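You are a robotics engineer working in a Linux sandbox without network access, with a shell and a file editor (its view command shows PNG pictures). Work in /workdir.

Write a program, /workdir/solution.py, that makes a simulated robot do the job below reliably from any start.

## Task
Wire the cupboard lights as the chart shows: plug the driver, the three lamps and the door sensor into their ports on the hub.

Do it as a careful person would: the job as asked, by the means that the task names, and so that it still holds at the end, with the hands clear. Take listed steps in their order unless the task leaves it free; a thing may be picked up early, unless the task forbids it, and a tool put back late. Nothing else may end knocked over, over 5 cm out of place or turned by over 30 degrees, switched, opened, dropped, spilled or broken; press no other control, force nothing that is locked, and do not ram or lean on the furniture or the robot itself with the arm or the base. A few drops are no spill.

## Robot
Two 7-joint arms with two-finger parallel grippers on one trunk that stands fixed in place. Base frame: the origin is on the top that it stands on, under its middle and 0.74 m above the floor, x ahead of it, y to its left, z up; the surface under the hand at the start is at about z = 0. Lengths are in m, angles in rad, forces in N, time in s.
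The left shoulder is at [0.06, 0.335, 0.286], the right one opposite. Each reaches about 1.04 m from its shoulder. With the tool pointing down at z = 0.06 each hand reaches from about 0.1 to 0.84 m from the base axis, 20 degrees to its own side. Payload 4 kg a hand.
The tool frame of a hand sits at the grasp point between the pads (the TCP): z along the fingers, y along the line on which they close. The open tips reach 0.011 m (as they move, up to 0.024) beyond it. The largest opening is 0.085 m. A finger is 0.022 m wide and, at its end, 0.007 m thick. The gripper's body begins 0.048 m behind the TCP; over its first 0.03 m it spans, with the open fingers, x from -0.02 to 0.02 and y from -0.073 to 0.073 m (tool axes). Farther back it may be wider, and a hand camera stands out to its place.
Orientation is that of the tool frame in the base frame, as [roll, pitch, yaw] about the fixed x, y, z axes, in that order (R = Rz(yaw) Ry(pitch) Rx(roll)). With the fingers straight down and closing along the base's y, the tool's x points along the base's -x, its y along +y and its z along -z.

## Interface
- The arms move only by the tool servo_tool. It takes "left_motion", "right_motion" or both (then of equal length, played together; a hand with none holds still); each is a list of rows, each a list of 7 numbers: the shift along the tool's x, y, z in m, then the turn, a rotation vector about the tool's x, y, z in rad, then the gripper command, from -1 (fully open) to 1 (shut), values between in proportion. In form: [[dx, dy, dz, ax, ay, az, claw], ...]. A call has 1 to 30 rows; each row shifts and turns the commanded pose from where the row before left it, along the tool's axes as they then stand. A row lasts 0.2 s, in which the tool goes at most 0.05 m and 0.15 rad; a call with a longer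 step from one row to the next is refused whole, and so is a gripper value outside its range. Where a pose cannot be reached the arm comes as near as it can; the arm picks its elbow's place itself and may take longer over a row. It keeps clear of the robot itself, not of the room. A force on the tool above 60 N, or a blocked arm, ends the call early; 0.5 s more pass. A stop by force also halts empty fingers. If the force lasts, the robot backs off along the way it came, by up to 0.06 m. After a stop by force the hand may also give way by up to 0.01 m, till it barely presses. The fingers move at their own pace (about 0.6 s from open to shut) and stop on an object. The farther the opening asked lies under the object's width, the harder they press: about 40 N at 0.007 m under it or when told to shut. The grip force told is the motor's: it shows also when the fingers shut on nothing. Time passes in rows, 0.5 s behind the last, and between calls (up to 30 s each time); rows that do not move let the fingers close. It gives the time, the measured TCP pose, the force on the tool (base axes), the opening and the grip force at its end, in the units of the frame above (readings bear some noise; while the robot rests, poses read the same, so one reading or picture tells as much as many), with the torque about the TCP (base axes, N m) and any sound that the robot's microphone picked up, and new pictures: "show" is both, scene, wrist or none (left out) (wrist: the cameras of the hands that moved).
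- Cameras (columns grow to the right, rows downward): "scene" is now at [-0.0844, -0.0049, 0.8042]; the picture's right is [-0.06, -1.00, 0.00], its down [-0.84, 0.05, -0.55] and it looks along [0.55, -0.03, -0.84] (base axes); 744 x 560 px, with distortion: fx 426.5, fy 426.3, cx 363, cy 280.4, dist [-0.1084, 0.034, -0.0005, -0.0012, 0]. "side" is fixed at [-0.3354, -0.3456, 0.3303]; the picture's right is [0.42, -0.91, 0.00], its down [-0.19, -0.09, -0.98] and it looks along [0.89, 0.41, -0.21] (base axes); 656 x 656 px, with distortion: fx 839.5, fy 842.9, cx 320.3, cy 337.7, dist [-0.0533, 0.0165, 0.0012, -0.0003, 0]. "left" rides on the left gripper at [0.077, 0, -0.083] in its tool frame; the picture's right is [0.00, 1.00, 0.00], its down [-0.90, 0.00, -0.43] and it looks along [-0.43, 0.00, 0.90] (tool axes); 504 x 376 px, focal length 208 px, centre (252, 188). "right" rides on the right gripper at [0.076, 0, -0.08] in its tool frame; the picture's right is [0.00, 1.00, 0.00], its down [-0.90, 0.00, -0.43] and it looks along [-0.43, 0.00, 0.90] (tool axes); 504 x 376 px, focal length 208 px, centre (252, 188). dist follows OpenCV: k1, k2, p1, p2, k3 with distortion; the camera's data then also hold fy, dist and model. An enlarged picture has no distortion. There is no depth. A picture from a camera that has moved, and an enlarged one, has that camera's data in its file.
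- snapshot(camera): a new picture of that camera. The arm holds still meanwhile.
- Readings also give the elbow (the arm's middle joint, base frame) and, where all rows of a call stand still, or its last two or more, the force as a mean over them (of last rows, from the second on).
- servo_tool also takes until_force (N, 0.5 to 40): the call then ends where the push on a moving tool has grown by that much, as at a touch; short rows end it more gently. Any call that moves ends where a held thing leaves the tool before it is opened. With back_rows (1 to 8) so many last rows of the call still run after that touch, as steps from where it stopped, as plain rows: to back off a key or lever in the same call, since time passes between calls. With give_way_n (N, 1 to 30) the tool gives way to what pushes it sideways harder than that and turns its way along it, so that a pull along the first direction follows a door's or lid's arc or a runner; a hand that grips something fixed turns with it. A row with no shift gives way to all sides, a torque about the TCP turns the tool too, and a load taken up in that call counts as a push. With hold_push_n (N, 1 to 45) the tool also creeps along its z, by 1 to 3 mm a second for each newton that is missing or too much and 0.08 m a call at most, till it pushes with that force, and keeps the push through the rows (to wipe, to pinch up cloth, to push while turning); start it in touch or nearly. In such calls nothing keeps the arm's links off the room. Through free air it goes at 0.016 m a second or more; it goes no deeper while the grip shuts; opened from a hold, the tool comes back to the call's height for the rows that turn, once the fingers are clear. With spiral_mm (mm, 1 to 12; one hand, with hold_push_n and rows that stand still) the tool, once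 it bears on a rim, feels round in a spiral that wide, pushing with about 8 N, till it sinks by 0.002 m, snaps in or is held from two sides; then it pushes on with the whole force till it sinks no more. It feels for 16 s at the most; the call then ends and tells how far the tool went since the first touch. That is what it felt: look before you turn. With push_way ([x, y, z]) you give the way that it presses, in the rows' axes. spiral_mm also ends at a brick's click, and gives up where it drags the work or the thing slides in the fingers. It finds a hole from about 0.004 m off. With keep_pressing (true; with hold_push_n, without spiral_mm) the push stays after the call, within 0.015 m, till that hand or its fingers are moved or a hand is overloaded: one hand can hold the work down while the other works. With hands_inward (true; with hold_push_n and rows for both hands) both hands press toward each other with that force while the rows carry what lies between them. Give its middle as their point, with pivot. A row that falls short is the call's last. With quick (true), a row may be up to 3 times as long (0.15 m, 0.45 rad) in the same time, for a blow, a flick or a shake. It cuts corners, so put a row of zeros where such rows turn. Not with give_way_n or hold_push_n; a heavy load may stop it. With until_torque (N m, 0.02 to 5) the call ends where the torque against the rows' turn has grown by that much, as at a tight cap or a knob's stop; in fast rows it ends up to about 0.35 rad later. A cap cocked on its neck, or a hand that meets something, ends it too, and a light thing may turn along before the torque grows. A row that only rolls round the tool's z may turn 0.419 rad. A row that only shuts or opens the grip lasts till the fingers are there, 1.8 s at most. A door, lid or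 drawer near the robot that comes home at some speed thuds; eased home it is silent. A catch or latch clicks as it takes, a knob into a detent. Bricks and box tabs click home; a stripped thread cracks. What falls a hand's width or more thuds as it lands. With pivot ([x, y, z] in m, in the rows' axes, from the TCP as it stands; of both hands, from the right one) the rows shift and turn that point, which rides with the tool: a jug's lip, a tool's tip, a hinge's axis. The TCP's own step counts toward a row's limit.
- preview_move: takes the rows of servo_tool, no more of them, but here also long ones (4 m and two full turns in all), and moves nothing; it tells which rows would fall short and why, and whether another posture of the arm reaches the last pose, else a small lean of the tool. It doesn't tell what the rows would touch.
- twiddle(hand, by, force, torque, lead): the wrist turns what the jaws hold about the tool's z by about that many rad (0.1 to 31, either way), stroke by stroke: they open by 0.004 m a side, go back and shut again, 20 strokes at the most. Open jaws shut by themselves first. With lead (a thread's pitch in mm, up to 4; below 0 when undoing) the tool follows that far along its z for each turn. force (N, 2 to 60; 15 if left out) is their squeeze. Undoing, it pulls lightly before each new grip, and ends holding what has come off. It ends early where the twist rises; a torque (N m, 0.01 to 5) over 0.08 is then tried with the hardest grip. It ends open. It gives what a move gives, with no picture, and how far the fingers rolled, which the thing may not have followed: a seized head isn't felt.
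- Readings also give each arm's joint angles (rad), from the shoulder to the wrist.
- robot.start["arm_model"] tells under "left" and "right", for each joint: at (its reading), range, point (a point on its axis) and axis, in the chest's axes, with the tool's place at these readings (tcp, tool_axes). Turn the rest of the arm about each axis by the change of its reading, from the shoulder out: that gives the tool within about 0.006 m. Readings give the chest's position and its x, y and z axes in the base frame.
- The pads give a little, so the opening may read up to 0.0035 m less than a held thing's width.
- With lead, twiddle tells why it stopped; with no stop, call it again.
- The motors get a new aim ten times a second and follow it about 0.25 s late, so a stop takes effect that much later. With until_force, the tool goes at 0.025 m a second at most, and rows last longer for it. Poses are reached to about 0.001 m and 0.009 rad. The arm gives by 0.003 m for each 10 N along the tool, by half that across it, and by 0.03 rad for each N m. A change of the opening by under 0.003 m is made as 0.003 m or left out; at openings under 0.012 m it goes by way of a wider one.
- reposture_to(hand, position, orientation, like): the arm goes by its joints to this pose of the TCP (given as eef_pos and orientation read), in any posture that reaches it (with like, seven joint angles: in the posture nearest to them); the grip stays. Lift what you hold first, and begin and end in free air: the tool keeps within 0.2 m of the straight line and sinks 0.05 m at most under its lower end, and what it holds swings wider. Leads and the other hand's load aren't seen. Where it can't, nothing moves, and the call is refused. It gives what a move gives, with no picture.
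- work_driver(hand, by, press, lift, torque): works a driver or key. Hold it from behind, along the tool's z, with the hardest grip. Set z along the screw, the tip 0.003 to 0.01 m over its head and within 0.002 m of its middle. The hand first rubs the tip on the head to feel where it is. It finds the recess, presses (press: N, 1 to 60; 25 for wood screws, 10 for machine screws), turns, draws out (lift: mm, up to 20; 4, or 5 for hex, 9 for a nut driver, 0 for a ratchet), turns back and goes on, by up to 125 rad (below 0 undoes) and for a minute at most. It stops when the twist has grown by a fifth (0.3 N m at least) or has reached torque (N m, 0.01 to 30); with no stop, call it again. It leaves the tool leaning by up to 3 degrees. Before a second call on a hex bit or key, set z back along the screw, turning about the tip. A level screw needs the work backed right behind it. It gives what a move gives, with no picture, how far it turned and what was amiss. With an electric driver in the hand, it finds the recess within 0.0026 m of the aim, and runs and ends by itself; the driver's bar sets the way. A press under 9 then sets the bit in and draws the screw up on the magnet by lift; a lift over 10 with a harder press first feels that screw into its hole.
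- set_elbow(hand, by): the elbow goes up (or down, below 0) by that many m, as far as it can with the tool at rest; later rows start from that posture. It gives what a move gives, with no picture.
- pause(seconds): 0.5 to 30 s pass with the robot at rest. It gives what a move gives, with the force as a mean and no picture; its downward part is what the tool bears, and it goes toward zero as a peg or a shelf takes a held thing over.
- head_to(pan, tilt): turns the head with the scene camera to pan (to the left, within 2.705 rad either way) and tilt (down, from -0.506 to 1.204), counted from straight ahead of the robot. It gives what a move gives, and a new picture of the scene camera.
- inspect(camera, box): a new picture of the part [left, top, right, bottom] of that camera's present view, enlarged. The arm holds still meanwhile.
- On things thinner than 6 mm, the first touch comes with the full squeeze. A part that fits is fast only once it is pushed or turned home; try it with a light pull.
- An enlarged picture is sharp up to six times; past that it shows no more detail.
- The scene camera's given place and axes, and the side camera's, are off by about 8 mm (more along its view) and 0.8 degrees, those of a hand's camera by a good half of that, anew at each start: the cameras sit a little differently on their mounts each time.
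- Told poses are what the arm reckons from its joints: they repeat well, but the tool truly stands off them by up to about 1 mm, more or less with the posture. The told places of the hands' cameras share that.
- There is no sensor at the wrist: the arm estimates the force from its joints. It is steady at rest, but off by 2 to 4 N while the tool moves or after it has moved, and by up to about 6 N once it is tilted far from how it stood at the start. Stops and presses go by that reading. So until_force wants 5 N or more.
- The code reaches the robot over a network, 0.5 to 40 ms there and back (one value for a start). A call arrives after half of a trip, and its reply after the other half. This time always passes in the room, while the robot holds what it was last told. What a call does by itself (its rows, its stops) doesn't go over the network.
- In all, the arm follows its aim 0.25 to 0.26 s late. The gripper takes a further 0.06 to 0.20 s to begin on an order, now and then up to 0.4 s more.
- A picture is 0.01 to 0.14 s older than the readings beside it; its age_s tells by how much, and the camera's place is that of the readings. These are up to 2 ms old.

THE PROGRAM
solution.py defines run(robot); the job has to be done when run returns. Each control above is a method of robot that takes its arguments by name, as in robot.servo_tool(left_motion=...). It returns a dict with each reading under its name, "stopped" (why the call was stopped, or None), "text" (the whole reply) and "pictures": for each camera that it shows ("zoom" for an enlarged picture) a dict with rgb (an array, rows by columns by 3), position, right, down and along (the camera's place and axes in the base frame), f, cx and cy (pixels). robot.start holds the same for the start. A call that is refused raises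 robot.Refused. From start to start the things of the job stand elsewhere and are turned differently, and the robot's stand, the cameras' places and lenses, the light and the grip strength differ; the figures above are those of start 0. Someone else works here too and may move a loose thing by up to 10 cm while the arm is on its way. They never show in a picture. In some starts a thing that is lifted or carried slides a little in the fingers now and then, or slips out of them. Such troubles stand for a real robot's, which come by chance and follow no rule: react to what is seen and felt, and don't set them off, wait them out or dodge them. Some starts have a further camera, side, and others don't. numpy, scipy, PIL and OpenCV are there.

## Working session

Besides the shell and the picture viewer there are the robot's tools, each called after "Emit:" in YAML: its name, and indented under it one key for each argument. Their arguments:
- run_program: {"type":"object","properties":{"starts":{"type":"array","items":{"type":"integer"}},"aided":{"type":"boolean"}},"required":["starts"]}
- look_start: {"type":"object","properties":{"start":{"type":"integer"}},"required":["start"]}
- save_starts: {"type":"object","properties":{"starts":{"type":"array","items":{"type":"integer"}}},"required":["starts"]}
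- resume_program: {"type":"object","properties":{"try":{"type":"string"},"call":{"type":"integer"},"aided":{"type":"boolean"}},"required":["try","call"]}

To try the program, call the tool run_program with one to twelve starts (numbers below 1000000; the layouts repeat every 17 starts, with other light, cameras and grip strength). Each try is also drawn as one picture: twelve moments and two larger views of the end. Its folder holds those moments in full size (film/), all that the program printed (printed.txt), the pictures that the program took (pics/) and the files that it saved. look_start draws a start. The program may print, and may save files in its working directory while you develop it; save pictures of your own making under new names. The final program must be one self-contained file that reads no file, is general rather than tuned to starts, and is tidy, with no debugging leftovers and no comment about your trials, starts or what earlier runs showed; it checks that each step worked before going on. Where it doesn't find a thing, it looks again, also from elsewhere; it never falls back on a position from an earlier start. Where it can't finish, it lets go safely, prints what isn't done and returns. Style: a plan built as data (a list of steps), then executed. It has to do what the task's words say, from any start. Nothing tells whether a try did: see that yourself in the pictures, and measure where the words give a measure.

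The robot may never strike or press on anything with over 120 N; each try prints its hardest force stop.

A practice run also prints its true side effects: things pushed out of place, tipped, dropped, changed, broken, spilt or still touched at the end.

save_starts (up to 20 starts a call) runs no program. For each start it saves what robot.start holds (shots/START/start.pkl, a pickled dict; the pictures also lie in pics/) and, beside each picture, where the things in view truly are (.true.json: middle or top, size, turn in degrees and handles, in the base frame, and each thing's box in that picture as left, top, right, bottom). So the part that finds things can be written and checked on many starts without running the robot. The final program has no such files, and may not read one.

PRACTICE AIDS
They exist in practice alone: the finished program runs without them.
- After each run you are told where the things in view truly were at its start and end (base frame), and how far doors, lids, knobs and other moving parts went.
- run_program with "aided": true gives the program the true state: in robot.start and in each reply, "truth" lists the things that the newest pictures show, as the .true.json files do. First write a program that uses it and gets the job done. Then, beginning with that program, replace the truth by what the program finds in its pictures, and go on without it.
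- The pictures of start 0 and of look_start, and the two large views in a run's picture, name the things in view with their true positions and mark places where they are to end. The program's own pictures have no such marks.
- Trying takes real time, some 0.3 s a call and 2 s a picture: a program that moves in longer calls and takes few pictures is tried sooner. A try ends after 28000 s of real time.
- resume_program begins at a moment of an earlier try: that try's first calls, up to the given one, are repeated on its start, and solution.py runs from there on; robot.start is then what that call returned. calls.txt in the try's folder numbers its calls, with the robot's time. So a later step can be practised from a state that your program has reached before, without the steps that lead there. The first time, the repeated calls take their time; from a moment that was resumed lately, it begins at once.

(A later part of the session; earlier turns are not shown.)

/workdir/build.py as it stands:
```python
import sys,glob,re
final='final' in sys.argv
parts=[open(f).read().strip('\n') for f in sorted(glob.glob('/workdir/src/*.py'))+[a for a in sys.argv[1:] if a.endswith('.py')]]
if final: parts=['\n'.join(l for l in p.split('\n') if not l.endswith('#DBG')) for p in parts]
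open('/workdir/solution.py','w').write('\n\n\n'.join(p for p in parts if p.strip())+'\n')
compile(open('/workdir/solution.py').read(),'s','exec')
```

```bash
cd /workdir && cat src/50_job.py
```

```text
# ---------------------------------------------------------------- the job

OPENING = 0.022             # round a plug; narrow enough to pass between its neighbours
GRIP_SETBACK = 0.018        # of the TCP behind the body's front
STANDOFF = 0.025            # of the body's front from the hub, while it is carried along
PAST_HUB = HUB_HIGH[0] + 0.04   # where there is room to turn a plug
HARDEST_PUSH = 32.0
ARM_GIVE = 0.00055          # m for each N of a level push
# Views of the hub: the camera's heading and elevation (degrees), its distance, and how far along the hub it aims.
OVERVIEWS = [(90, 90, 0.2, 0), (-90, 70, 0.2, 0), (90, 75, 0.25, 0), (-90, 80, 0.25, 0), (0, 80, 0.25, 0)]
CLOSE_VIEWS = [(-120, 45, 0.19, 0), (-90, 35, 0.19, 0), (-60, 45, 0.19, 0), (0, 65, 0.19, 0),
               (90, 75, 0.15, 0.11), (90, 75, 0.15, 0), (90, 75, 0.15, -0.11)]
# Places in the hub's frame over which to look for the chart, and for plugs.
CHART_STATIONS = [(0.07, -0.02, 0.27), (0.0, -0.06, 0.23), (0.18, -0.04, 0.27), (-0.1, -0.04, 0.27), (0.07, -0.12, 0.3)]
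PLUG_STATIONS = [(x, y) for y in (0.0, -0.12, 0.12) for x in (-0.19, 0.25, 0.03, 0.38)]
# Where to aim, across and up from a port's middle, one try after the other.
AIMS = [(0, 0), (0, 0), (0, 0.0015), (0, -0.0015), (0.0015, 0), (-0.0015, 0), (0, 0.003), (0, -0.003)]


def levelling_pitch(grip):
    """The pitch of the hand that levels the plug in it, as far as the fingertips allow."""
    return np.clip(-angles_of(grip.axes)[1], -0.35, 0.35)


class Job:
    """The steps of the work, and what has been found out so far."""

    def __init__(self, robot):
        self.robot = robot
        self.hand = Hand(robot)
        self.hub = None
        self.leads = {}
        self.grip = None    # the pose in the hand of the plug last taken

    # ------------------------------------------------------------ getting ready

    def make_room(self):
        """Raise the idle left hand and move it aside."""
        reading = self.robot.start
        at = vec(*reading["left_eef_pos"])
        axes = Rotation.from_euler("xyz", reading["left_orientation"]).as_matrix()
        raised = vec(*at[:2], max(at[2], 0.46))
        legs = (raised - at, vec(0.40, 0.26, raised[2]) - raised)
        self.robot.servo_tool(left_motion=[[*map(float, leg @ axes / 8), 0, 0, 0, -1] for leg in legs for _ in range(8)])
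        self.hand.set_opening(OPENING)

    def rough_hub(self):
        hub = spot_hub(View(self.robot.start["pictures"]["scene"]))
        for x, pan, tilt in ((0.3, 0, 1.0), (0.45, -0.2, 0.85), (0.6, 0.2, 1.1)):
            if hub is None:
                self.hand.travel(vec(x, -0.3, 0.3), frame(np.pi / 2))
                hub = spot_hub(View(self.robot.head_to(pan=pan, tilt=tilt)["pictures"]["scene"]))
            if hub is None:
                self.hand.travel(vec(x, -0.08, 0.28), frame(np.pi / 2))
                hub = spot_hub(self.hand.view())
        if hub is None:
            raise Trouble("the hub is not to be seen")
        return hub

    def survey_hub(self):
        """Find the hub exactly, and with it the hand camera's mounting error, from all round."""
        hand, hub, sightings = self.hand, self.rough_hub(), []

        def look(heading, elevation, distance, along):
            target = hub.place(LABEL_PLACES.mean(0) * (elevation > 50) + (along, 0, 0))
            hand.travel(*hand.looking_pose(target, hub.heading + np.radians(heading), np.radians(elevation), distance))
            return hand.picture(target, 1.45)

        for station in OVERVIEWS:
            if len(sightings) < 2:
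                picture = look(*station)
                row = find_label_row(picture.corrected(hand.mount), hub)
                if row is not None:
                    sightings.append((picture, list(zip(LABEL_PLACES, row))))
                    hub, hand.mount, _ = fit_hub(sightings, hub, hand.mount)
        if len(sightings) < 2:
            raise Trouble("the hub's labels cannot be read")
        for station in CLOSE_VIEWS:
            picture = look(*station)
            marks = hub_marks(picture.corrected(hand.mount), hub)
            if marks:
                sightings.append((picture, marks))
                hub, hand.mount, _ = fit_hub(sightings, hub, hand.mount)
        sightings = [(picture, hub_marks(picture.corrected(hand.mount), hub) or marks) for picture, marks in sightings]
        hub, hand.mount, miss = fit_hub(sightings, hub, hand.mount)
        log("hub", [len(m) for _, m in sightings], hub.origin * 1e3, round(np.degrees(hub.heading), 2), hand.mount * 1e3, round(miss, 2))  #DBG
        if miss > 0.6 or sum(len(marks) for _, marks in sightings) < 22:
            raise Trouble("the views of the hub do not agree")
        self.hub = hub
        hand.white = board_colour(sightings[0][0].corrected(hand.mount), hub)
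        log("white", hand.white)  #DBG

    def read_chart(self):
        hand, hub = self.hand, self.hub
        for station in CHART_STATIONS:
            target = hub.place(station) + 0.4 * hub.axes[:, 1] - 0.08 * UP
            hand.travel(*hand.looking_pose(target, hub.heading - np.pi / 2, np.arctan(0.2), 0.41))
            for zoom in (1.6, 1.0):
                view = hand.view(target - 0.12 * UP, zoom)
                keep("chart", view)  #DBG
                leads = chart_leads(view)
                if leads:
                    self.leads = {lead.port: lead for lead in leads}
                    print("The chart shows:", ", ".join(map(str, leads)))
                    return
        raise Trouble("the chart cannot be read")

    # ------------------------------------------------------------ finding a plug

    def look_down_on(self, point, height):
        """Bring the camera over a point, with the picture's long side along the hub."""
        axes = frame(self.hub.heading + np.pi / 2)
        self.hand.travel(point + height * UP - axes @ self.hand.camera_at, axes)

    def find(self, lead):
        """The plug's pose: look where it last was, then all over the board, and closely at whatever may be it."""
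        hand, hub = self.hand, self.hub
        side = np.sign(PORT_PLACES[lead.index, 0])
        stations = sorted(PLUG_STATIONS, key=lambda xy: (abs(xy[1]), abs(xy[0] - 0.2 * side)))
        places = [hub.place((x, y, HUB_LOW[2])) for x, y in stations]
        for place in places if lead.last_seen is None else [lead.last_seen, *places]:
            self.look_down_on(place + 0.03 * hub.axes[:, 1], 0.24)
            wide = hand.view()
            keep("wide", wide, hub.origin, hub.heading, lead.colour, lead.port)  #DBG
            for middle, _ in spot_plugs(wide, hub, lead.colour)[:3]:
                log("candidate", middle * 1e3)  #DBG
                if np.linalg.norm(middle - hand.shoulder) > 0.97:
                    continue
                self.look_down_on(middle, 0.18)
                close = hand.view(middle, 4)
                keep("close", close, hub.origin, hub.heading, lead.colour, lead.port)  #DBG
                for patch in spot_plugs(close, hub, lead.colour)[:2]:
                    plug = identify_plug(close, hub, lead, *patch)
                    log("identified", pose(plug))  #DBG
                    if plug.match > 0.7:
                        lead.first_seen, lead.last_seen = lead.first_seen or plug, plug.middle
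                        return plug
        raise Trouble("it is not to be found")

    def look_again(self, lead, plug):
        """The plug's pose from where the hand now is, or None if it is no longer there."""
        view = self.hand.view(plug.middle, 4)
        keep("hover", view, plug.at, plug.axes, lead.colour, lead.port)  #DBG
        free = fit_by_hub(view, self.hub, lead, plug, FREE_PLAY)
        flat = Plug(vec(*free.at[:2], self.hub.board_z + REST_HEIGHT), frame(free.heading))
        lying = fit_by_hub(view, self.hub, lead, flat, LYING_PLAY)
        log("hover free", pose(free), "lying", pose(lying))  #DBG
        best = lying if lying.match > max(0.85, free.match - 0.08) else free
        return best if best.match > 0.65 else None

    # ------------------------------------------------------------ taking it

    def grasp_pose(self, plug, clearance):
        """Fingers down round the body, the camera on the nose's side, the tips this far over the plug's underside."""
        hand = self.hand
        point = plug.place(vec(-GRIP_SETBACK, 0, 0))
        bearing = hand.bearing(point)
        heading = bearing + np.clip(wrap(plug.heading - bearing), -WRIST_RANGE, WRIST_RANGE)
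        axes = hand.within_reach(point + 0.075 * UP, frame(heading))
        corner = abs(axes[2, :2]) @ (0.7 * PAD_HALF_WIDTH, OPENING / 2 + PAD_THICKNESS)
        tips = clearance + max(0, corner - 0.0015) - REST_HEIGHT
        return point + axes[:, 2] * (FINGERTIP + tips / axes[2, 2]), axes

    def take(self, lead, clearance):
        """Grip the plug. Returns its pose in the hand."""
        hand = self.hand
        for _ in range(4):
            plug = self.find(lead)
            at, axes = self.grasp_pose(plug, clearance)
            hand.travel(vec(*at[:2], SAFE_HEIGHT), axes)
            hand.go(at + 0.05 * UP, axes, step=0.01)
            plug = self.look_again(lead, plug)
            if plug:
                break
        else:
            raise Trouble("it does not stay where it is seen")
        at, axes = self.grasp_pose(plug, clearance)
        askew = abs(wrap(plug.heading - heading_of(axes[:, 0])))
        if askew > 0.06:
            hand.set_opening(OPENING + BODY[0] * np.sin(askew))
        hand.go(at + 0.035 * UP, axes, step=0.01)
        hand.go(at, axes, step=0.005, until_force=7)
        brief(hand, "down"); log("  wanted", at * 1e3)  #DBG
        if hand.at[2] > at[2] + 0.004:
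            raise Trouble("something is in the way of the fingers")
        hand.set_opening(0)
        brief(hand, "shut")  #DBG
        if not self.holding:
            raise Trouble("the fingers did not get it")
        x, _, z = (plug.place(vec(-GRIP_SETBACK, 0, 0)) - hand.at) @ hand.axes
        _, pitch, roll = angles_of(hand.axes.T @ plug.axes)
        axes = frame(0, pitch, np.pi / 2 * (hand.width < 0.0148))
        return Plug(vec(x, 0, z) + GRIP_SETBACK * axes[:, 0], axes)

    @property
    def holding(self):
        return 0.0115 < self.hand.width < 0.0178

    def check_grip(self, lead, grip):
        """The plug's pose in the hand as the camera now has it, since it may have slid."""
        hand = self.hand

        def by_the_pads(points):
            local = (points - hand.at) @ hand.axes
            return (abs(local[:, 1]) > hand.width / 2 - 0.0012) & (local[:, 0] < PAD_HALF_WIDTH + 0.001)

        if not self.holding:
            raise Trouble("it slipped out of the fingers")
        expected = grip.carried_by(hand)
        view = hand.view(expected.place(vec(-0.01, 0, 0)), 4)
        keep("held", view, hand.at, hand.axes, hand.width, grip.at, grip.axes, lead.colour, lead.port)  #DBG
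        best = fit_plug(view, lead, expected, HELD_PLAY, by_the_pads)
        for x, z, pitch in SLIDES:
            if best.match < 0.85:
                other = fit_plug(view, lead, expected.moved(vec(x, 0, z, 0, pitch, 0)), 2 * HELD_PLAY, by_the_pads)
                best = other if other.match > best.match + 0.08 else best
        seen = best.seen_from(hand)
        log("grip", pose(grip), "seen", pose(seen))  #DBG
        if best.match < 0.5:
            raise Trouble("it cannot be made out in the fingers")
        slid = np.linalg.norm(seen.place(lead.tip) - grip.place(lead.tip)) > 0.0018
        return seen if slid else grip.toward(seen, 0.4)

    # ------------------------------------------------------------ plugging it in

    def hand_pose(self, lead, grip, offset):
        """The hand's pose that holds the plug square to its port, this far from home in the hub's axes."""
        axes = frame(self.hub.heading + np.pi / 2, levelling_pitch(grip))
        tip = self.hub.place(PORT_PLACES[lead.index] + offset + (0, lead.nose_length, 0))
        return tip - axes @ grip.place(lead.tip), axes

    def offset(self, lead, plug):
        """How far the plug is from home, in the hub's axes, going by its tip."""
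        return self.hub.local(plug.place(lead.tip)) - PORT_PLACES[lead.index] - (0, lead.nose_length, 0)

    def bring(self, at, axes):
        stopped = self.hand.go(at, self.hand.within_reach(at, axes), step=0.01, until_force=12)
        brief(self.hand, "carry")  #DBG
        if not self.holding:
            raise Trouble("it slipped out of the fingers")
        if stopped:
            raise Trouble(f"it caught on something ({stopped})")

    def carry(self, lead, grip, goal, goal_axes):
        """Carry the plug low, round the hub's end and along its front, so that the cord stays on the board."""
        hand, hub = self.hand, self.hub
        before_port, square = self.hand_pose(lead, grip, vec(0, -STANDOFF, 0))
        (x, y, z), (_, lane, height), (goal_x, goal_y, _) = hub.local([hand.at, before_port, goal])
        others = [PORT_PLACES[other.index, 0] for other in self.leads.values() if other.is_in]
        passes_others = any(min(x, goal_x) < other < max(x, goal_x) or abs(other - x) < 0.045 for other in others)
        height += 0.024 if passes_others else 0.008
        legs = [(x, y, hand.axes)]
        if abs(x) < PAST_HUB:
            x, y = (x, lane) if y < 0 else (np.sign(x) * PAST_HUB, y)
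            legs.append((x, y, hand.axes))
        legs += [(x, lane, square), (goal_x, lane, square)]
        if abs(goal_x) > HUB_HIGH[0]:
            legs.append((goal_x, goal_y, goal_axes))
        for x, y, axes in legs:
            self.bring(hub.place((x, y, height)), axes)
        self.bring(goal, goal_axes)

    def put_back(self, lead, grip):
        """Lay the plug down about where it first lay, but in easy reach and away from the board's edge."""
        hub = self.hub
        x, y, _ = hub.local(lead.first_seen.middle)
        x = min(x, -PAST_HUB) if x < 0 else np.clip(x, PAST_HUB, 0.22)
        axes = frame(lead.first_seen.heading, levelling_pitch(grip))
        middle = hub.place((x, max(y, -0.02), HUB_LOW[2] + REST_HEIGHT + 0.015))
        self.carry(lead, grip, middle - axes @ grip.middle, axes)
        self.set_down()

    def set_down(self):
        """Lower the hand till what it holds touches, and let go."""
        self.hand.go(vec(*self.hand.at[:2], self.hub.board_z + FINGERTIP + 0.002), step=0.004, until_force=6)
        self.hand.set_opening(OPENING)

    def fits_port(self, lead, grip):
        """Whether the plug can go home as it is held: firmly, about level, and with the pads clear of the hub."""
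        _, pitch, roll = angles_of(grip.axes)
        pad_edge = (vec(PAD_HALF_WIDTH, 0, 0) + np.outer((-FINGERTIP, 0.005), UP) - grip.at) @ grip.axes[:, 0]
        return (abs(pitch) < 0.3 and pad_edge.max() < -0.001 and grip.middle[2] > -FINGERTIP - 0.001
                and grip.middle[0] < PAD_HALF_WIDTH and (lead.is_round or abs(roll) < 0.3))

    def push(self, lead, grip):
        """Push straight on till the plug snaps home or will go no farther, then ease off. Returns whether it went in."""
        hand, inward = self.hand, self.hub.axes[:, 1]
        idle = hand.force
        for _ in range(30):
            load = (idle - hand.force) @ inward
            depth = self.offset(lead, grip.carried_by(hand))[1]
            log("   push", self.offset(lead, grip.carried_by(hand)) * 1e3, hand.force - idle, "snap" if "snap" in hand.reading["text"] else "")  #DBG
            snapped = "snap" in hand.reading["text"] and depth > -0.004
            on_rim = depth < 0.003 - lead.nose_length and load > 16
            if snapped or on_rim or load > HARDEST_PUSH or depth > 0.004 or not self.holding:
                break
            hand.shift(inward * (0.0025 if load < 5 else 0.0015))
        if load > 3:
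            hand.shift(-inward * ARM_GIVE * (load - 1))
        brief(hand, "eased")  #DBG
        return snapped or depth > -0.0015

    def insert(self, lead):
        """Line the plug up and push it home; where it jams, draw back, look at the grip again and aim anew."""
        hand = self.hand
        for across, up in AIMS:
            self.grip = grip = self.check_grip(lead, self.grip)
            if not self.fits_port(lead, grip):
                raise Trouble("it has to be gripped anew")
            for gap in (0.007, 0.0035):
                hand.go(*self.hand_pose(lead, grip, vec(across, -lead.nose_length - gap, up)), step=0.005)
            if self.push(lead, grip):
                return
            depth = self.offset(lead, grip.carried_by(hand))[1]
            hand.go(hand.at - self.hub.axes[:, 1] * (STANDOFF + depth), step=0.004)
        raise Trouble("it does not go in")

    def sits_home(self, lead):
        """Whether the camera, from straight above, sees the plug with its body against the hub."""
        hub = self.hub
        home = Plug(hub.place(PORT_PLACES[lead.index]), frame(hub.heading + np.pi / 2))
        self.look_down_on(home.middle, 0.165)
        view = self.hand.view(home.middle, 3.5)
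        keep("home", view, hub.origin, hub.heading, lead.colour, lead.port)  #DBG
        guesses = [home.moved(vec(-out, 0, 0, 0, 0, 0)) for out in (0, 0.005)]
        plug = max((fit_by_hub(view, hub, lead, guess, SEATED_PLAY) for guess in guesses), key=lambda fit: fit.match)
        across, depth, _ = self.offset(lead, plug)
        log("home", lead.colour, self.offset(lead, plug) * 1e3, pose(plug))  #DBG
        return plug.match > 0.5 and abs(across) < 0.003 and depth > -0.0019

    def connect(self, port):
        """Plug in the lead that the chart gives for this port, if it gives one."""
        lead, hand = self.leads.get(port), self.hand
        if lead is None or (lead.tries and self.sits_home(lead)):
            return
        lead.is_in = False
        lead.tries += 1
        log("=====", lead, lead.tries)  #DBG
        self.grip = self.take(lead, 0.003 if lead.tries % 2 else 0.0045)
        try:
            across, depth, up = self.offset(lead, self.grip.carried_by(hand))
            if np.hypot(across, up) < 0.004 and depth > -lead.nose_length:
                self.push(lead, self.grip)
            else:
                self.carry(lead, self.grip, *self.hand_pose(lead, self.grip, vec(0, -STANDOFF, 0)))
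                self.insert(lead)
        except Trouble:
            if self.holding:
                self.put_back(lead, self.grip)
            raise
        finally:
            lead.last_seen = self.grip.carried_by(hand).middle
        hand.set_opening(OPENING)
        lead.is_in = self.sits_home(lead)
        if not lead.is_in:
            raise Trouble("it is not home")

    # ------------------------------------------------------------ finishing

    def let_go(self):
        """Put down whatever the hand holds, and raise the hand."""
        hand = self.hand
        if self.hub and hand.claw > 0.9 and hand.width > 0.002:
            self.set_down()
        hand.set_opening(OPENING)
        if hand.at[2] < SAFE_HEIGHT:
            hand.go(vec(*hand.at[:2], SAFE_HEIGHT), step=0.01)

    def withdraw(self):
        self.hand.travel(vec(0.4, -0.22, 0.25), frame(np.pi / 2))


@dataclass
class Step:
    name: str
    action: str
    arguments: tuple = ()
    tries: int = 2
    vital: bool = False     # whether the rest depends on it


PLAN = [
    Step("make room", "make_room"),
    Step("find the hub", "survey_hub", vital=True),
    Step("read the chart", "read_chart", vital=True),
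    *(Step(f"wire port {port}", "connect", (port,), tries=7) for port in PORTS),
    *(Step(f"check port {port}", "connect", (port,), tries=3) for port in PORTS),
    Step("withdraw", "withdraw"),
]


def carry_out(job, step):
    for _ in range(step.tries):
        try:
            getattr(job, step.action)(*step.arguments)
            return True
        except (Trouble, job.robot.Refused) as trouble:
            print(f"{step.name}: {trouble}")
            log("TROUBLE", step.name, trouble)  #DBG
            job.let_go()
    return False


def run(robot):
    job = Job(robot)
    for step in PLAN:
        if not carry_out(job, step) and step.vital:
            print(f"Not done: could not {step.name}, so nothing is plugged in.")
            return
    left = [str(lead) for lead in job.leads.values() if not lead.is_in]
    print("Not done: " + ", ".join(left) if left else "All five plugs are in their ports.")
```

```bash
cd /workdir && python build.py && cat dev/sum.py dev/inject.py dev/x_drag.py dev/lib.py dev/ed.py
```

```text
import sys,glob,re,json,numpy as np
def truth(i):
    T={}
    for f in glob.glob(f'/workdir/shots/{i%17}/pics/*.true.json'):
        d=json.load(open(f)); d=d if isinstance(d,list) else d.get('things',d)
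        for t in d: T[t['name']]=t
    return {c:np.array(T[n+' plug']['centre'])*1e3 for c,n in zip(['black','red','yellow','blue','green'],['driver','left lamp','middle lamp','right lamp','sensor'])}
for d in sorted(glob.glob(f'/workdir/runs/{sys.argv[1]}_*')):
    L=open(d+'/log.txt').read().split('\n')
    print('##',d.split('/')[-1],L[0][4:])
    T=truth(int(d.split('start')[-1]))
    for l in L:
        if l.startswith('====='): col=l.split()[2]
        if l.startswith('ident'):
            p=np.array(l.split('[')[1].split(']')[0].split(),float)
            if np.linalg.norm(p-T[col])>14: print('    MOVED',col,T[col],l)
        if l.startswith(('TROUBLE','STOPPED')): print('   ',l[:170])
        if l.startswith('=====') and not l.endswith(' 1'): print('   ',l)
        m=re.match(r'grip \[(.*?)\] \[(.*?)\] m=\S+ seen \[(.*?)\] \[(.*?)\] m=(\S+)',l)
        if m:
            a,b,c,e=[[float(x) for x in g.split()] for g in m.groups()[:4]]
            if max(abs(x-y) for x,y in zip(a,c))>1.7 or abs(b[1]-e[1])>3 or float(m.group(5))<.8: print('   ',l)
    print('    cands',sum(l.startswith('cand') for l in L),'hovers',sum(l.startswith('hover') for l in L),'grips',sum(l.startswith('grip') for l in L),'snaps',sum(l.endswith('snap') for l in L),
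      'minmatch', min([float(x) for l in L if l.startswith(('ident','home')) for x in re.findall(r'm=(\S+)',l)]or[0]))
    if len(sys.argv)>2: print('    snapdepth',[l.split('[')[1].split(']')[0].split()[1] for l in L if l.endswith('snap')],'home',[l.split('[')[1].split(']')[0].split()[1] for l in L if l.startswith('home')][-5:])
# practice only: drop each plug once or twice on its way, to rehearse the recovery
_rng = np.random.default_rng(int(abs(hash(LOG.name + __import__("os").getcwd())) % 10000))
_bring, _connect, _find = Job.bring, Job.connect, Job.find
_NAMES = dict(zip(["black", "red", "yellow", "blue", "green"], ["driver", "left lamp", "middle lamp", "right lamp", "sensor"]))
def connect(self, port):
    lead = self.leads.get(port)
    self.doom = _rng.choice([2, 3, 3, 4]) if lead and lead.tries < DROPS else 99
    _connect(self, port)
def bring(self, at, axes):
    self.doom -= 1
    if self.doom == 0:
        h = self.hand
        rows = h.rows_to(at, h.within_reach(at, axes), 0.01)
        rows = rows[:max(1, int(len(rows) * _rng.uniform(0.2, 1)))][:30]
        h.play(rows, until_force=12); brief(h, "INJECT"); h.set_opening(0.026); h.set_opening(0)
        raise Trouble("injected drop")
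    _bring(self, at, axes)
def find(self, lead):
    try:
        return _find(self, lead)
    finally:
        if lead.tries > 1:
            log("TRUTH", [(t["centre"], (t["yaw"] + 270) % 360 - 180, t.get("tilt"), t["foot_top_z"]) for t in self.hand.robot.snapshot(camera="right").get("truth", []) if t["name"] == _NAMES[lead.colour] + " plug"])
Job.bring, Job.connect, Job.find = bring, connect, find
DROPS = 1
def run(robot):
    job = Job(robot); job.make_room(); job.survey_hub(); h = job.hand; hub = job.hub
    job.leads = {p: Lead(c, p) for c, p in zip(["black", "red", "yellow", "blue", "green"], ["IN", "1", "3", "4", "S"])}
    def drag(lead, shift, off=0.0, across=0.0, force=5, turn_by=0):
        plug = job.find(lead)
        h.set_opening(0)
        top = plug.place(vec(-0.014 - off, across, 0)); top[2] = plug.middle[2] + 0.007
        ax = frame(plug.heading)
        h.travel(vec(*top[:2], SAFE_HEIGHT), ax); h.go(top + (FINGERTIP + 0.01) * UP, ax, step=0.01); brief(h, "above")
        h.go(top + (FINGERTIP - 0.006) * UP, step=0.003, until_force=force); brief(h, "touch")
        h.go(h.at + shift, frame(plug.heading + turn_by), step=0.005); brief(h, "dragged")
        h.go(h.at + 0.02 * UP); h.set_opening(OPENING)
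        after = job.find(lead)
        log("RESULT", lead.colour, shift * 1e3, (after.middle - plug.middle) * 1e3, np.degrees(wrap(after.heading - plug.heading)))
    drag(job.leads["IN"], vec(0, 0.025, 0))
    drag(job.leads["1"], vec(0, -0.03, 0), off=0.012)
    drag(job.leads["3"], vec(0.03, 0, 0), across=0.006)
    drag(job.leads["3"], vec(0, 0.02, 0), turn_by=0.6)
    lead = job.leads["4"]
    grip = job.take(lead, 0.003)
    h.go(h.at + 0.02 * UP); h.go(vec(0.68, -0.16, 0.065), frame(0)); h.go(vec(0.68, -0.16, 0.028), step=0.005, until_force=6); h.set_opening(OPENING)
    lead.last_seen = h.at
    drag(lead, vec(0, 0.02, 0))
    drag(lead, vec(0, -0.03, 0))
import glob,pickle,sys
import os
os.chdir('/workdir/dev')
for f in sorted(glob.glob('/workdir/src/*.py')): exec(compile(open(f).read(),f,'exec'))
sys.path.insert(0,'/workdir/dev')
from mont import mont
np.set_printoptions(precision=2,suppress=True,linewidth=200)
def load(run,n): return View(list(pickle.load(open(f'/workdir/runs/{run}/{n}.pkl','rb'))['pictures'].values())[0])
def bgr(im): return np.ascontiguousarray(im[...,::-1].clip(0,255).astype('u1'))
def kept(run,n):
    d,at,ax,w=pickle.load(open(f'/workdir/runs/{run}/{n}.pkl','rb'))
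    v=View.__new__(View); v.__dict__.update(d); v.rgb=v.rgb.astype('f4'); return v,at,ax,w
def draw(v,lead,plug,hidden=lambda p:np.zeros(len(p),bool),gain=170):
    im=bgr(v.rgb*gain if v.rgb.max()<8 else v.rgb)
    pl,n,e,w,o,m=find_edges(v,lead,plug,.001,hidden)
    for p,q,ww,oo in zip(v.project(plug.place(pl)),e,w,o):
        cv2.circle(im,tuple((p*16).astype(int).tolist()),16,(0,255,0) if ww>.5 and abs(oo)<.0004 else (255,0,255),-1,cv2.LINE_AA,4)
    return im

def kv(f):
    d,*more=pickle.load(open(f,'rb')); v=View.__new__(View); v.__dict__.update(d); v.rgb=v.rgb.astype('f4'); return v,more
def kfs(pat): return sorted(glob.glob('/workdir/runs/'+pat+'.pkl'))
def sub(f,*pairs):
    f='/workdir/src/'+f; s=open(f).read()
    for a,b in pairs:
        if isinstance(a,tuple):
            i=s.index(a[0]); j=s.index(a[1],i) if a[1] else len(s); s=s[:i]+b+s[j:]
        else:
            assert s.count(a)==1,(f,a,s.count(a))
            s=s.replace(a,b)
    open(f,'w').write(s)
```

Emit:
run_program:
  starts: [2001,2002,2003,2004,2005,2006,2007,2008,2009,2010,2011,2012]

```text
start 2001: the program ran to its end; ended at 270 s after 201 calls; force stops 0; side effects: none; picture: runs/012_start2001/film.png
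truly, at the start (base frame, m): driver lead middle [0.148, -0.026, 0.02]; driver plug middle [0.213, -0.09, 0.025], turned -93.0 degrees; left lamp lead middle [0.36, 0.022, 0.02]; left lamp plug middle [0.267, -0.073, 0.025], turned -178.0 degrees; middle lamp lead middle [0.649, 0.054, 0.02]; middle lamp plug middle [0.628, -0.084, 0.025], turned -178.0 degrees; right lamp lead middle [0.775, -0.02, 0.02]; right lamp plug middle [0.662, -0.064, 0.025], turned 177.0 degrees; sensor lead middle [0.908, -0.038, 0.02]; sensor plug middle [0.745, -0.073, 0.025], turned 78.0 degrees; wiring chart middle [0.446, 0.289, 0.133], turned 9.0 degrees
truly, at the end (base frame, m): driver lead middle [0.254, -0.073, 0.022]; driver plug middle [0.335, -0.084, 0.037], turned 0.0 degrees; left lamp lead middle [0.342, -0.045, 0.027]; left lamp plug middle [0.373, -0.084, 0.037], turned 0.0 degrees; middle lamp lead middle [0.535, -0.048, 0.023]; middle lamp plug middle [0.449, -0.084, 0.037], turned 0.0 degrees; right lamp lead middle [0.622, -0.065, 0.022]; right lamp plug middle [0.487, -0.084, 0.037], turned 0.0 degrees; sensor lead middle [0.756, -0.112, 0.023]; sensor plug middle [0.525, -0.082, 0.037], turned 1.0 degrees; wiring chart middle [0.446, 0.289, 0.133], turned 9.0 degrees
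The chart shows: the black plug (port IN), the red plug (port 1), the yellow plug (port 3), the blue plug (port 4), the green plug (port S)
All five plugs are in their ports.

start 2002: the program ran to its end; ended at 264 s after 203 calls; force stops 0; side effects: none; picture: runs/012_start2002/film.png
truly, at the start (base frame, m): driver lead middle [0.142, -0.03, 0.02]; driver plug middle [0.193, -0.097, 0.025], turned -87.0 degrees; left lamp lead middle [0.36, 0.019, 0.02]; left lamp plug middle [0.276, -0.085, 0.025], turned -171.0 degrees; middle lamp lead middle [0.639, 0.063, 0.02]; middle lamp plug middle [0.595, -0.053, 0.025], turned -179.0 degrees; right lamp lead middle [0.787, -0.026, 0.02]; right lamp plug middle [0.674, -0.081, 0.025], turned 167.0 degrees; sensor lead middle [0.918, -0.041, 0.02]; sensor plug middle [0.763, -0.113, 0.025], turned 84.0 degrees; wiring chart middle [0.532, 0.284, 0.133], turned 5.0 degrees
truly, at the end (base frame, m): driver lead middle [0.255, -0.073, 0.022]; driver plug middle [0.335, -0.084, 0.037], turned 0.0 degrees; left lamp lead middle [0.342, -0.044, 0.027]; left lamp plug middle [0.373, -0.084, 0.037], turned 0.0 degrees; middle lamp lead middle [0.534, -0.047, 0.023]; middle lamp plug middle [0.449, -0.084, 0.037], turned 0.0 degrees; right lamp lead middle [0.618, -0.068, 0.022]; right lamp plug middle [0.487, -0.084, 0.037], turned 0.0 degrees; sensor lead middle [0.755, -0.113, 0.023]; sensor plug middle [0.525, -0.082, 0.037], turned 0.0 degrees; wiring chart middle [0.532, 0.284, 0.133], turned 5.0 degrees
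The chart shows: the black plug (port IN), the red plug (port 1), the yellow plug (port 3), the blue plug (port 4), the green plug (port S)
All five plugs are in their ports.

start 2003: the program ran to its end; ended at 262 s after 200 calls; force stops 0; side effects: none; picture: runs/012_start2003/film.png
truly, at the start (base frame, m): driver lead middle [0.132, -0.012, 0.02]; driver plug middle [0.168, -0.068, 0.025], turned -81.0 degrees; left lamp lead middle [0.359, 0.02, 0.02]; left lamp plug middle [0.266, -0.078, 0.025], turned -178.0 degrees; middle lamp lead middle [0.651, 0.072, 0.02]; middle lamp plug middle [0.63, -0.059, 0.025], turned 176.0 degrees; right lamp lead middle [0.781, -0.023, 0.02]; right lamp plug middle [0.668, -0.072, 0.025], turned 176.0 degrees; sensor lead middle [0.919, -0.041, 0.02]; sensor plug middle [0.765, -0.117, 0.025], turned 86.0 degrees; wiring chart middle [0.57, 0.282, 0.133], turned 9.0 degrees
truly, at the end (base frame, m): driver lead middle [0.255, -0.074, 0.023]; driver plug middle [0.335, -0.084, 0.037], turned 0.0 degrees; left lamp lead middle [0.342, -0.044, 0.027]; left lamp plug middle [0.373, -0.084, 0.037], turned 0.0 degrees; middle lamp lead middle [0.535, -0.048, 0.023]; middle lamp plug middle [0.449, -0.084, 0.037], turned 0.0 degrees; right lamp lead middle [0.619, -0.068, 0.022]; right lamp plug middle [0.487, -0.084, 0.037], turned 0.0 degrees; sensor lead middle [0.756, -0.112, 0.024]; sensor plug middle [0.525, -0.082, 0.037], turned 0.0 degrees; wiring chart middle [0.57, 0.282, 0.133], turned 9.0 degrees
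The chart shows: the black plug (port IN), the red plug (port 1), the yellow plug (port 3), the blue plug (port 4), the green plug (port S)
All five plugs are in their ports.

start 2004: the program ran to its end; ended at 262 s after 201 calls; force stops 0; side effects: none; picture: runs/012_start2004/film.png
truly, at the start (base frame, m): driver lead middle [0.136, -0.014, 0.02]; driver plug middle [0.181, -0.068, 0.025], turned -83.0 degrees; left lamp lead middle [0.351, 0.027, 0.02]; left lamp plug middle [0.25, -0.055, 0.025], turned -177.0 degrees; middle lamp lead middle [0.635, 0.057, 0.02]; middle lamp plug middle [0.589, -0.06, 0.025], turned -174.0 degrees; right lamp lead middle [0.79, -0.026, 0.02]; right lamp plug middle [0.687, -0.088, 0.025], turned 174.0 degrees; sensor lead middle [0.924, -0.042, 0.02]; sensor plug middle [0.777, -0.108, 0.025], turned 78.0 degrees; wiring chart middle [0.474, 0.29, 0.133], turned 1.0 degrees
truly, at the end (base frame, m): driver lead middle [0.255, -0.074, 0.022]; driver plug middle [0.335, -0.084, 0.037], turned 0.0 degrees; left lamp lead middle [0.342, -0.044, 0.026]; left lamp plug middle [0.373, -0.084, 0.037], turned 0.0 degrees; middle lamp lead middle [0.534, -0.047, 0.023]; middle lamp plug middle [0.449, -0.084, 0.037], turned 0.0 degrees; right lamp lead middle [0.618, -0.068, 0.022]; right lamp plug middle [0.487, -0.084, 0.037], turned 0.0 degrees; sensor lead middle [0.756, -0.113, 0.023]; sensor plug middle [0.525, -0.082, 0.037], turned 1.0 degrees; wiring chart middle [0.474, 0.29, 0.133], turned 1.0 degrees
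The chart shows: the black plug (port IN), the red plug (port 1), the yellow plug (port 3), the blue plug (port 4), the green plug (port S)
All five plugs are in their ports.

start 2005: the program ran to its end; ended at 301 s after 227 calls; force stops 0; side effects: none; picture: runs/012_start2005/film.png
truly, at the start (base frame, m): driver lead middle [0.149, -0.032, 0.02]; driver plug middle [0.213, -0.086, 0.025], turned -79.0 degrees; left lamp lead middle [0.361, 0.02, 0.02]; left lamp plug middle [0.272, -0.081, 0.025], turned -177.0 degrees; middle lamp lead middle [0.641, 0.055, 0.02]; middle lamp plug middle [0.602, -0.071, 0.025], turned -180.0 degrees; right lamp lead middle [0.776, -0.026, 0.02]; right lamp plug middle [0.649, -0.076, 0.025], turned 167.0 degrees; sensor lead middle [0.935, -0.041, 0.02]; sensor plug middle [0.801, -0.114, 0.025], turned 85.0 degrees; wiring chart middle [0.462, 0.266, 0.133], turned -2.0 degrees
truly, at the end (base frame, m): driver lead middle [0.254, -0.073, 0.022]; driver plug middle [0.335, -0.084, 0.037], turned 0.0 degrees; left lamp lead middle [0.342, -0.045, 0.027]; left lamp plug middle [0.373, -0.084, 0.037], turned 0.0 degrees; middle lamp lead middle [0.534, -0.048, 0.023]; middle lamp plug middle [0.449, -0.084, 0.037], turned 0.0 degrees; right lamp lead middle [0.62, -0.067, 0.022]; right lamp plug middle [0.487, -0.084, 0.037], turned 0.0 degrees; sensor lead middle [0.756, -0.114, 0.023]; sensor plug middle [0.525, -0.082, 0.037], turned 0.0 degrees; wiring chart middle [0.462, 0.266, 0.133], turned -2.0 degrees
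The chart shows: the black plug (port IN), the red plug (port 1), the yellow plug (port 3), the blue plug (port 4), the green plug (port S)
wire port S: it has to be gripped anew
All five plugs are in their ports.

start 2006: the program ran to its end; ended at 262 s after 199 calls; force stops 0; side effects: none; picture: runs/012_start2006/film.png
truly, at the start (base frame, m): driver lead middle [0.139, -0.021, 0.02]; driver plug middle [0.187, -0.087, 0.025], turned -91.0 degrees; left lamp lead middle [0.362, 0.03, 0.02]; left lamp plug middle [0.266, -0.051, 0.025], turned 178.0 degrees; middle lamp lead middle [0.635, 0.041, 0.02]; middle lamp plug middle [0.589, -0.093, 0.025], turned -179.0 degrees; right lamp lead middle [0.799, -0.021, 0.02]; right lamp plug middle [0.704, -0.075, 0.025], turned 173.0 degrees; sensor lead middle [0.927, -0.041, 0.02]; sensor plug middle [0.786, -0.1, 0.025], turned 80.0 degrees; wiring chart middle [0.556, 0.244, 0.133], turned 3.0 degrees
truly, at the end (base frame, m): driver lead middle [0.255, -0.073, 0.022]; driver plug middle [0.335, -0.084, 0.037], turned 0.0 degrees; left lamp lead middle [0.342, -0.046, 0.027]; left lamp plug middle [0.373, -0.084, 0.037], turned 0.0 degrees; middle lamp lead middle [0.536, -0.047, 0.023]; middle lamp plug middle [0.449, -0.084, 0.037], turned 0.0 degrees; right lamp lead middle [0.618, -0.068, 0.022]; right lamp plug middle [0.487, -0.084, 0.037], turned 0.0 degrees; sensor lead middle [0.756, -0.112, 0.023]; sensor plug middle [0.525, -0.082, 0.037], turned 0.0 degrees; wiring chart middle [0.556, 0.244, 0.133], turned 3.0 degrees
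The chart shows: the black plug (port IN), the red plug (port 1), the yellow plug (port 3), the blue plug (port 4), the green plug (port S)
All five plugs are in their ports.

start 2007: the program ran to its end; ended at 307 s after 226 calls; force stops 0; side effects: none; picture: runs/012_start2007/film.png
truly, at the start (base frame, m): driver lead middle [0.148, -0.034, 0.02]; driver plug middle [0.208, -0.101, 0.025], turned -86.0 degrees; left lamp lead middle [0.355, 0.021, 0.02]; left lamp plug middle [0.251, -0.073, 0.025], turned 177.0 degrees; middle lamp lead middle [0.649, 0.059, 0.02]; middle lamp plug middle [0.621, -0.075, 0.025], turned 176.0 degrees; right lamp lead middle [0.77, -0.017, 0.02]; right lamp plug middle [0.658, -0.057, 0.025], turned 179.0 degrees; sensor lead middle [0.925, -0.035, 0.02]; sensor plug middle [0.778, -0.084, 0.025], turned 86.0 degrees; wiring chart middle [0.47, 0.27, 0.133], turned -9.0 degrees
truly, at the end (base frame, m): driver lead middle [0.253, -0.073, 0.022]; driver plug middle [0.335, -0.084, 0.037], turned 0.0 degrees; left lamp lead middle [0.341, -0.045, 0.026]; left lamp plug middle [0.373, -0.084, 0.037], turned 0.0 degrees; middle lamp lead middle [0.535, -0.048, 0.023]; middle lamp plug middle [0.449, -0.084, 0.037], turned 0.0 degrees; right lamp lead middle [0.621, -0.067, 0.022]; right lamp plug middle [0.487, -0.084, 0.037], turned 0.0 degrees; sensor lead middle [0.757, -0.113, 0.023]; sensor plug middle [0.525, -0.082, 0.037], turned 1.0 degrees; wiring chart middle [0.47, 0.27, 0.133], turned -9.0 degrees
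The chart shows: the black plug (port IN), the red plug (port 1), the yellow plug (port 3), the blue plug (port 4), the green plug (port S)
wire port S: it has to be gripped anew
All five plugs are in their ports.

start 2008: the program ran to its end; ended at 265 s after 200 calls; force stops 0; side effects: none; picture: runs/012_start2008/film.png
truly, at the start (base frame, m): driver lead middle [0.131, -0.007, 0.02]; driver plug middle [0.166, -0.06, 0.025], turned -82.0 degrees; left lamp lead middle [0.352, 0.025, 0.02]; left lamp plug middle [0.258, -0.063, 0.025], turned -171.0 degrees; middle lamp lead middle [0.645, 0.067, 0.02]; middle lamp plug middle [0.621, -0.06, 0.025], turned -175.0 degrees; right lamp lead middle [0.791, -0.019, 0.02]; right lamp plug middle [0.691, -0.063, 0.025], turned 175.0 degrees; sensor lead middle [0.903, -0.052, 0.02]; sensor plug middle [0.728, -0.119, 0.025], turned 86.0 degrees; wiring chart middle [0.489, 0.293, 0.133], turned -6.0 degrees
truly, at the end (base frame, m): driver lead middle [0.256, -0.074, 0.022]; driver plug middle [0.335, -0.084, 0.037], turned 0.0 degrees; left lamp lead middle [0.342, -0.044, 0.027]; left lamp plug middle [0.373, -0.084, 0.037], turned 0.0 degrees; middle lamp lead middle [0.534, -0.048, 0.023]; middle lamp plug middle [0.449, -0.084, 0.037], turned 0.0 degrees; right lamp lead middle [0.618, -0.068, 0.021]; right lamp plug middle [0.487, -0.084, 0.037], turned 0.0 degrees; sensor lead middle [0.756, -0.113, 0.023]; sensor plug middle [0.525, -0.082, 0.037], turned 1.0 degrees; wiring chart middle [0.489, 0.293, 0.133], turned -6.0 degrees
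The chart shows: the black plug (port IN), the red plug (port 1), the yellow plug (port 3), the blue plug (port 4), the green plug (port S)
All five plugs are in their ports.

start 2009: the program ran to its end; ended at 263 s after 204 calls; force stops 0; side effects: none; picture: runs/012_start2009/film.png
truly, at the start (base frame, m): driver lead middle [0.138, -0.017, 0.02]; driver plug middle [0.188, -0.072, 0.025], turned -83.0 degrees; left lamp lead middle [0.348, 0.027, 0.02]; left lamp plug middle [0.24, -0.052, 0.025], turned 177.0 degrees; middle lamp lead middle [0.643, 0.05, 0.02]; middle lamp plug middle [0.616, -0.083, 0.025], turned -172.0 degrees; right lamp lead middle [0.783, -0.022, 0.02]; right lamp plug middle [0.668, -0.068, 0.025], turned 171.0 degrees; sensor lead middle [0.906, -0.046, 0.02]; sensor plug middle [0.741, -0.117, 0.025], turned 78.0 degrees; wiring chart middle [0.547, 0.283, 0.133], turned -2.0 degrees
truly, at the end (base frame, m): driver lead middle [0.255, -0.073, 0.022]; driver plug middle [0.335, -0.084, 0.037], turned 0.0 degrees; left lamp lead middle [0.341, -0.045, 0.026]; left lamp plug middle [0.373, -0.084, 0.037], turned 0.0 degrees; middle lamp lead middle [0.534, -0.048, 0.023]; middle lamp plug middle [0.449, -0.084, 0.037], turned 0.0 degrees; right lamp lead middle [0.619, -0.068, 0.022]; right lamp plug middle [0.487, -0.084, 0.037], turned -1.0 degrees; sensor lead middle [0.756, -0.113, 0.023]; sensor plug middle [0.525, -0.082, 0.037], turned 0.0 degrees; wiring chart middle [0.547, 0.283, 0.133], turned -2.0 degrees
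The chart shows: the black plug (port IN), the red plug (port 1), the yellow plug (port 3), the blue plug (port 4), the green plug (port S)
All five plugs are in their ports.

start 2010: the program ran to its end; ended at 265 s after 199 calls; force stops 0; side effects: none; picture: runs/012_start2010/film.png
truly, at the start (base frame, m): driver lead middle [0.139, -0.016, 0.02]; driver plug middle [0.19, -0.072, 0.025], turned -86.0 degrees; left lamp lead middle [0.358, 0.026, 0.02]; left lamp plug middle [0.256, -0.061, 0.025], turned 178.0 degrees; middle lamp lead middle [0.645, 0.059, 0.02]; middle lamp plug middle [0.614, -0.071, 0.025], turned 180.0 degrees; right lamp lead middle [0.789, -0.023, 0.02]; right lamp plug middle [0.688, -0.076, 0.025], turned 178.0 degrees; sensor lead middle [0.91, -0.037, 0.02]; sensor plug middle [0.748, -0.083, 0.025], turned 77.0 degrees; wiring chart middle [0.453, 0.268, 0.133], turned 4.0 degrees
truly, at the end (base frame, m): driver lead middle [0.255, -0.073, 0.022]; driver plug middle [0.335, -0.084, 0.037], turned 0.0 degrees; left lamp lead middle [0.342, -0.044, 0.027]; left lamp plug middle [0.373, -0.084, 0.037], turned 0.0 degrees; middle lamp lead middle [0.534, -0.048, 0.023]; middle lamp plug middle [0.449, -0.084, 0.037], turned 0.0 degrees; right lamp lead middle [0.62, -0.066, 0.022]; right lamp plug middle [0.487, -0.084, 0.037], turned 0.0 degrees; sensor lead middle [0.756, -0.113, 0.023]; sensor plug middle [0.525, -0.082, 0.037], turned 0.0 degrees; wiring chart middle [0.453, 0.268, 0.133], turned 4.0 degrees
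The chart shows: the black plug (port IN), the red plug (port 1), the yellow plug (port 3), the blue plug (port 4), the green plug (port S)
All five plugs are in their ports.

start 2011: the program ran to its end; ended at 260 s after 200 calls; force stops 0; side effects: none; picture: runs/012_start2011/film.png
truly, at the start (base frame, m): driver lead middle [0.146, -0.021, 0.02]; driver plug middle [0.206, -0.07, 0.025], turned -80.0 degrees; left lamp lead middle [0.355, 0.022, 0.02]; left lamp plug middle [0.255, -0.07, 0.025], turned -180.0 degrees; middle lamp lead middle [0.639, 0.049, 0.02]; middle lamp plug middle [0.594, -0.079, 0.025], turned 179.0 degrees; right lamp lead middle [0.79, -0.021, 0.02]; right lamp plug middle [0.683, -0.068, 0.025], turned 170.0 degrees; sensor lead middle [0.914, -0.033, 0.02]; sensor plug middle [0.758, -0.065, 0.025], turned 85.0 degrees; wiring chart middle [0.556, 0.289, 0.133], turned -2.0 degrees
truly, at the end (base frame, m): driver lead middle [0.254, -0.073, 0.022]; driver plug middle [0.335, -0.084, 0.037], turned 0.0 degrees; left lamp lead middle [0.342, -0.044, 0.027]; left lamp plug middle [0.373, -0.084, 0.037], turned 0.0 degrees; middle lamp lead middle [0.535, -0.047, 0.023]; middle lamp plug middle [0.449, -0.084, 0.037], turned 0.0 degrees; right lamp lead middle [0.624, -0.065, 0.022]; right lamp plug middle [0.487, -0.084, 0.037], turned -1.0 degrees; sensor lead middle [0.755, -0.113, 0.023]; sensor plug middle [0.525, -0.082, 0.037], turned 0.0 degrees; wiring chart middle [0.556, 0.289, 0.133], turned -2.0 degrees
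The chart shows: the black plug (port IN), the red plug (port 1), the yellow plug (port 3), the blue plug (port 4), the green plug (port S)
All five plugs are in their ports.

start 2012: the program ran to its end; ended at 261 s after 200 calls; force stops 0; side effects: none; picture: runs/012_start2012/film.png
truly, at the start (base frame, m): driver lead middle [0.138, -0.027, 0.02]; driver plug middle [0.184, -0.093, 0.025], turned -87.0 degrees; left lamp lead middle [0.352, 0.029, 0.02]; left lamp plug middle [0.246, -0.05, 0.025], turned 178.0 degrees; middle lamp lead middle [0.65, 0.064, 0.02]; middle lamp plug middle [0.638, -0.072, 0.025], turned -174.0 degrees; right lamp lead middle [0.787, -0.023, 0.02]; right lamp plug middle [0.681, -0.074, 0.025], turned 178.0 degrees; sensor lead middle [0.904, -0.048, 0.02]; sensor plug middle [0.732, -0.111, 0.025], turned 84.0 degrees; wiring chart middle [0.447, 0.259, 0.133], turned -7.0 degrees
truly, at the end (base frame, m): driver lead middle [0.255, -0.073, 0.022]; driver plug middle [0.335, -0.084, 0.037], turned 0.0 degrees; left lamp lead middle [0.341, -0.044, 0.026]; left lamp plug middle [0.373, -0.084, 0.037], turned 0.0 degrees; middle lamp lead middle [0.535, -0.048, 0.023]; middle lamp plug middle [0.449, -0.084, 0.037], turned 0.0 degrees; right lamp lead middle [0.619, -0.068, 0.022]; right lamp plug middle [0.487, -0.084, 0.037], turned 0.0 degrees; sensor lead middle [0.756, -0.112, 0.024]; sensor plug middle [0.525, -0.082, 0.037], turned 0.0 degrees; wiring chart middle [0.447, 0.259, 0.133], turned -7.0 degrees
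The chart shows: the black plug (port IN), the red plug (port 1), the yellow plug (port 3), the blue plug (port 4), the green plug (port S)
All five plugs are in their ports.
```

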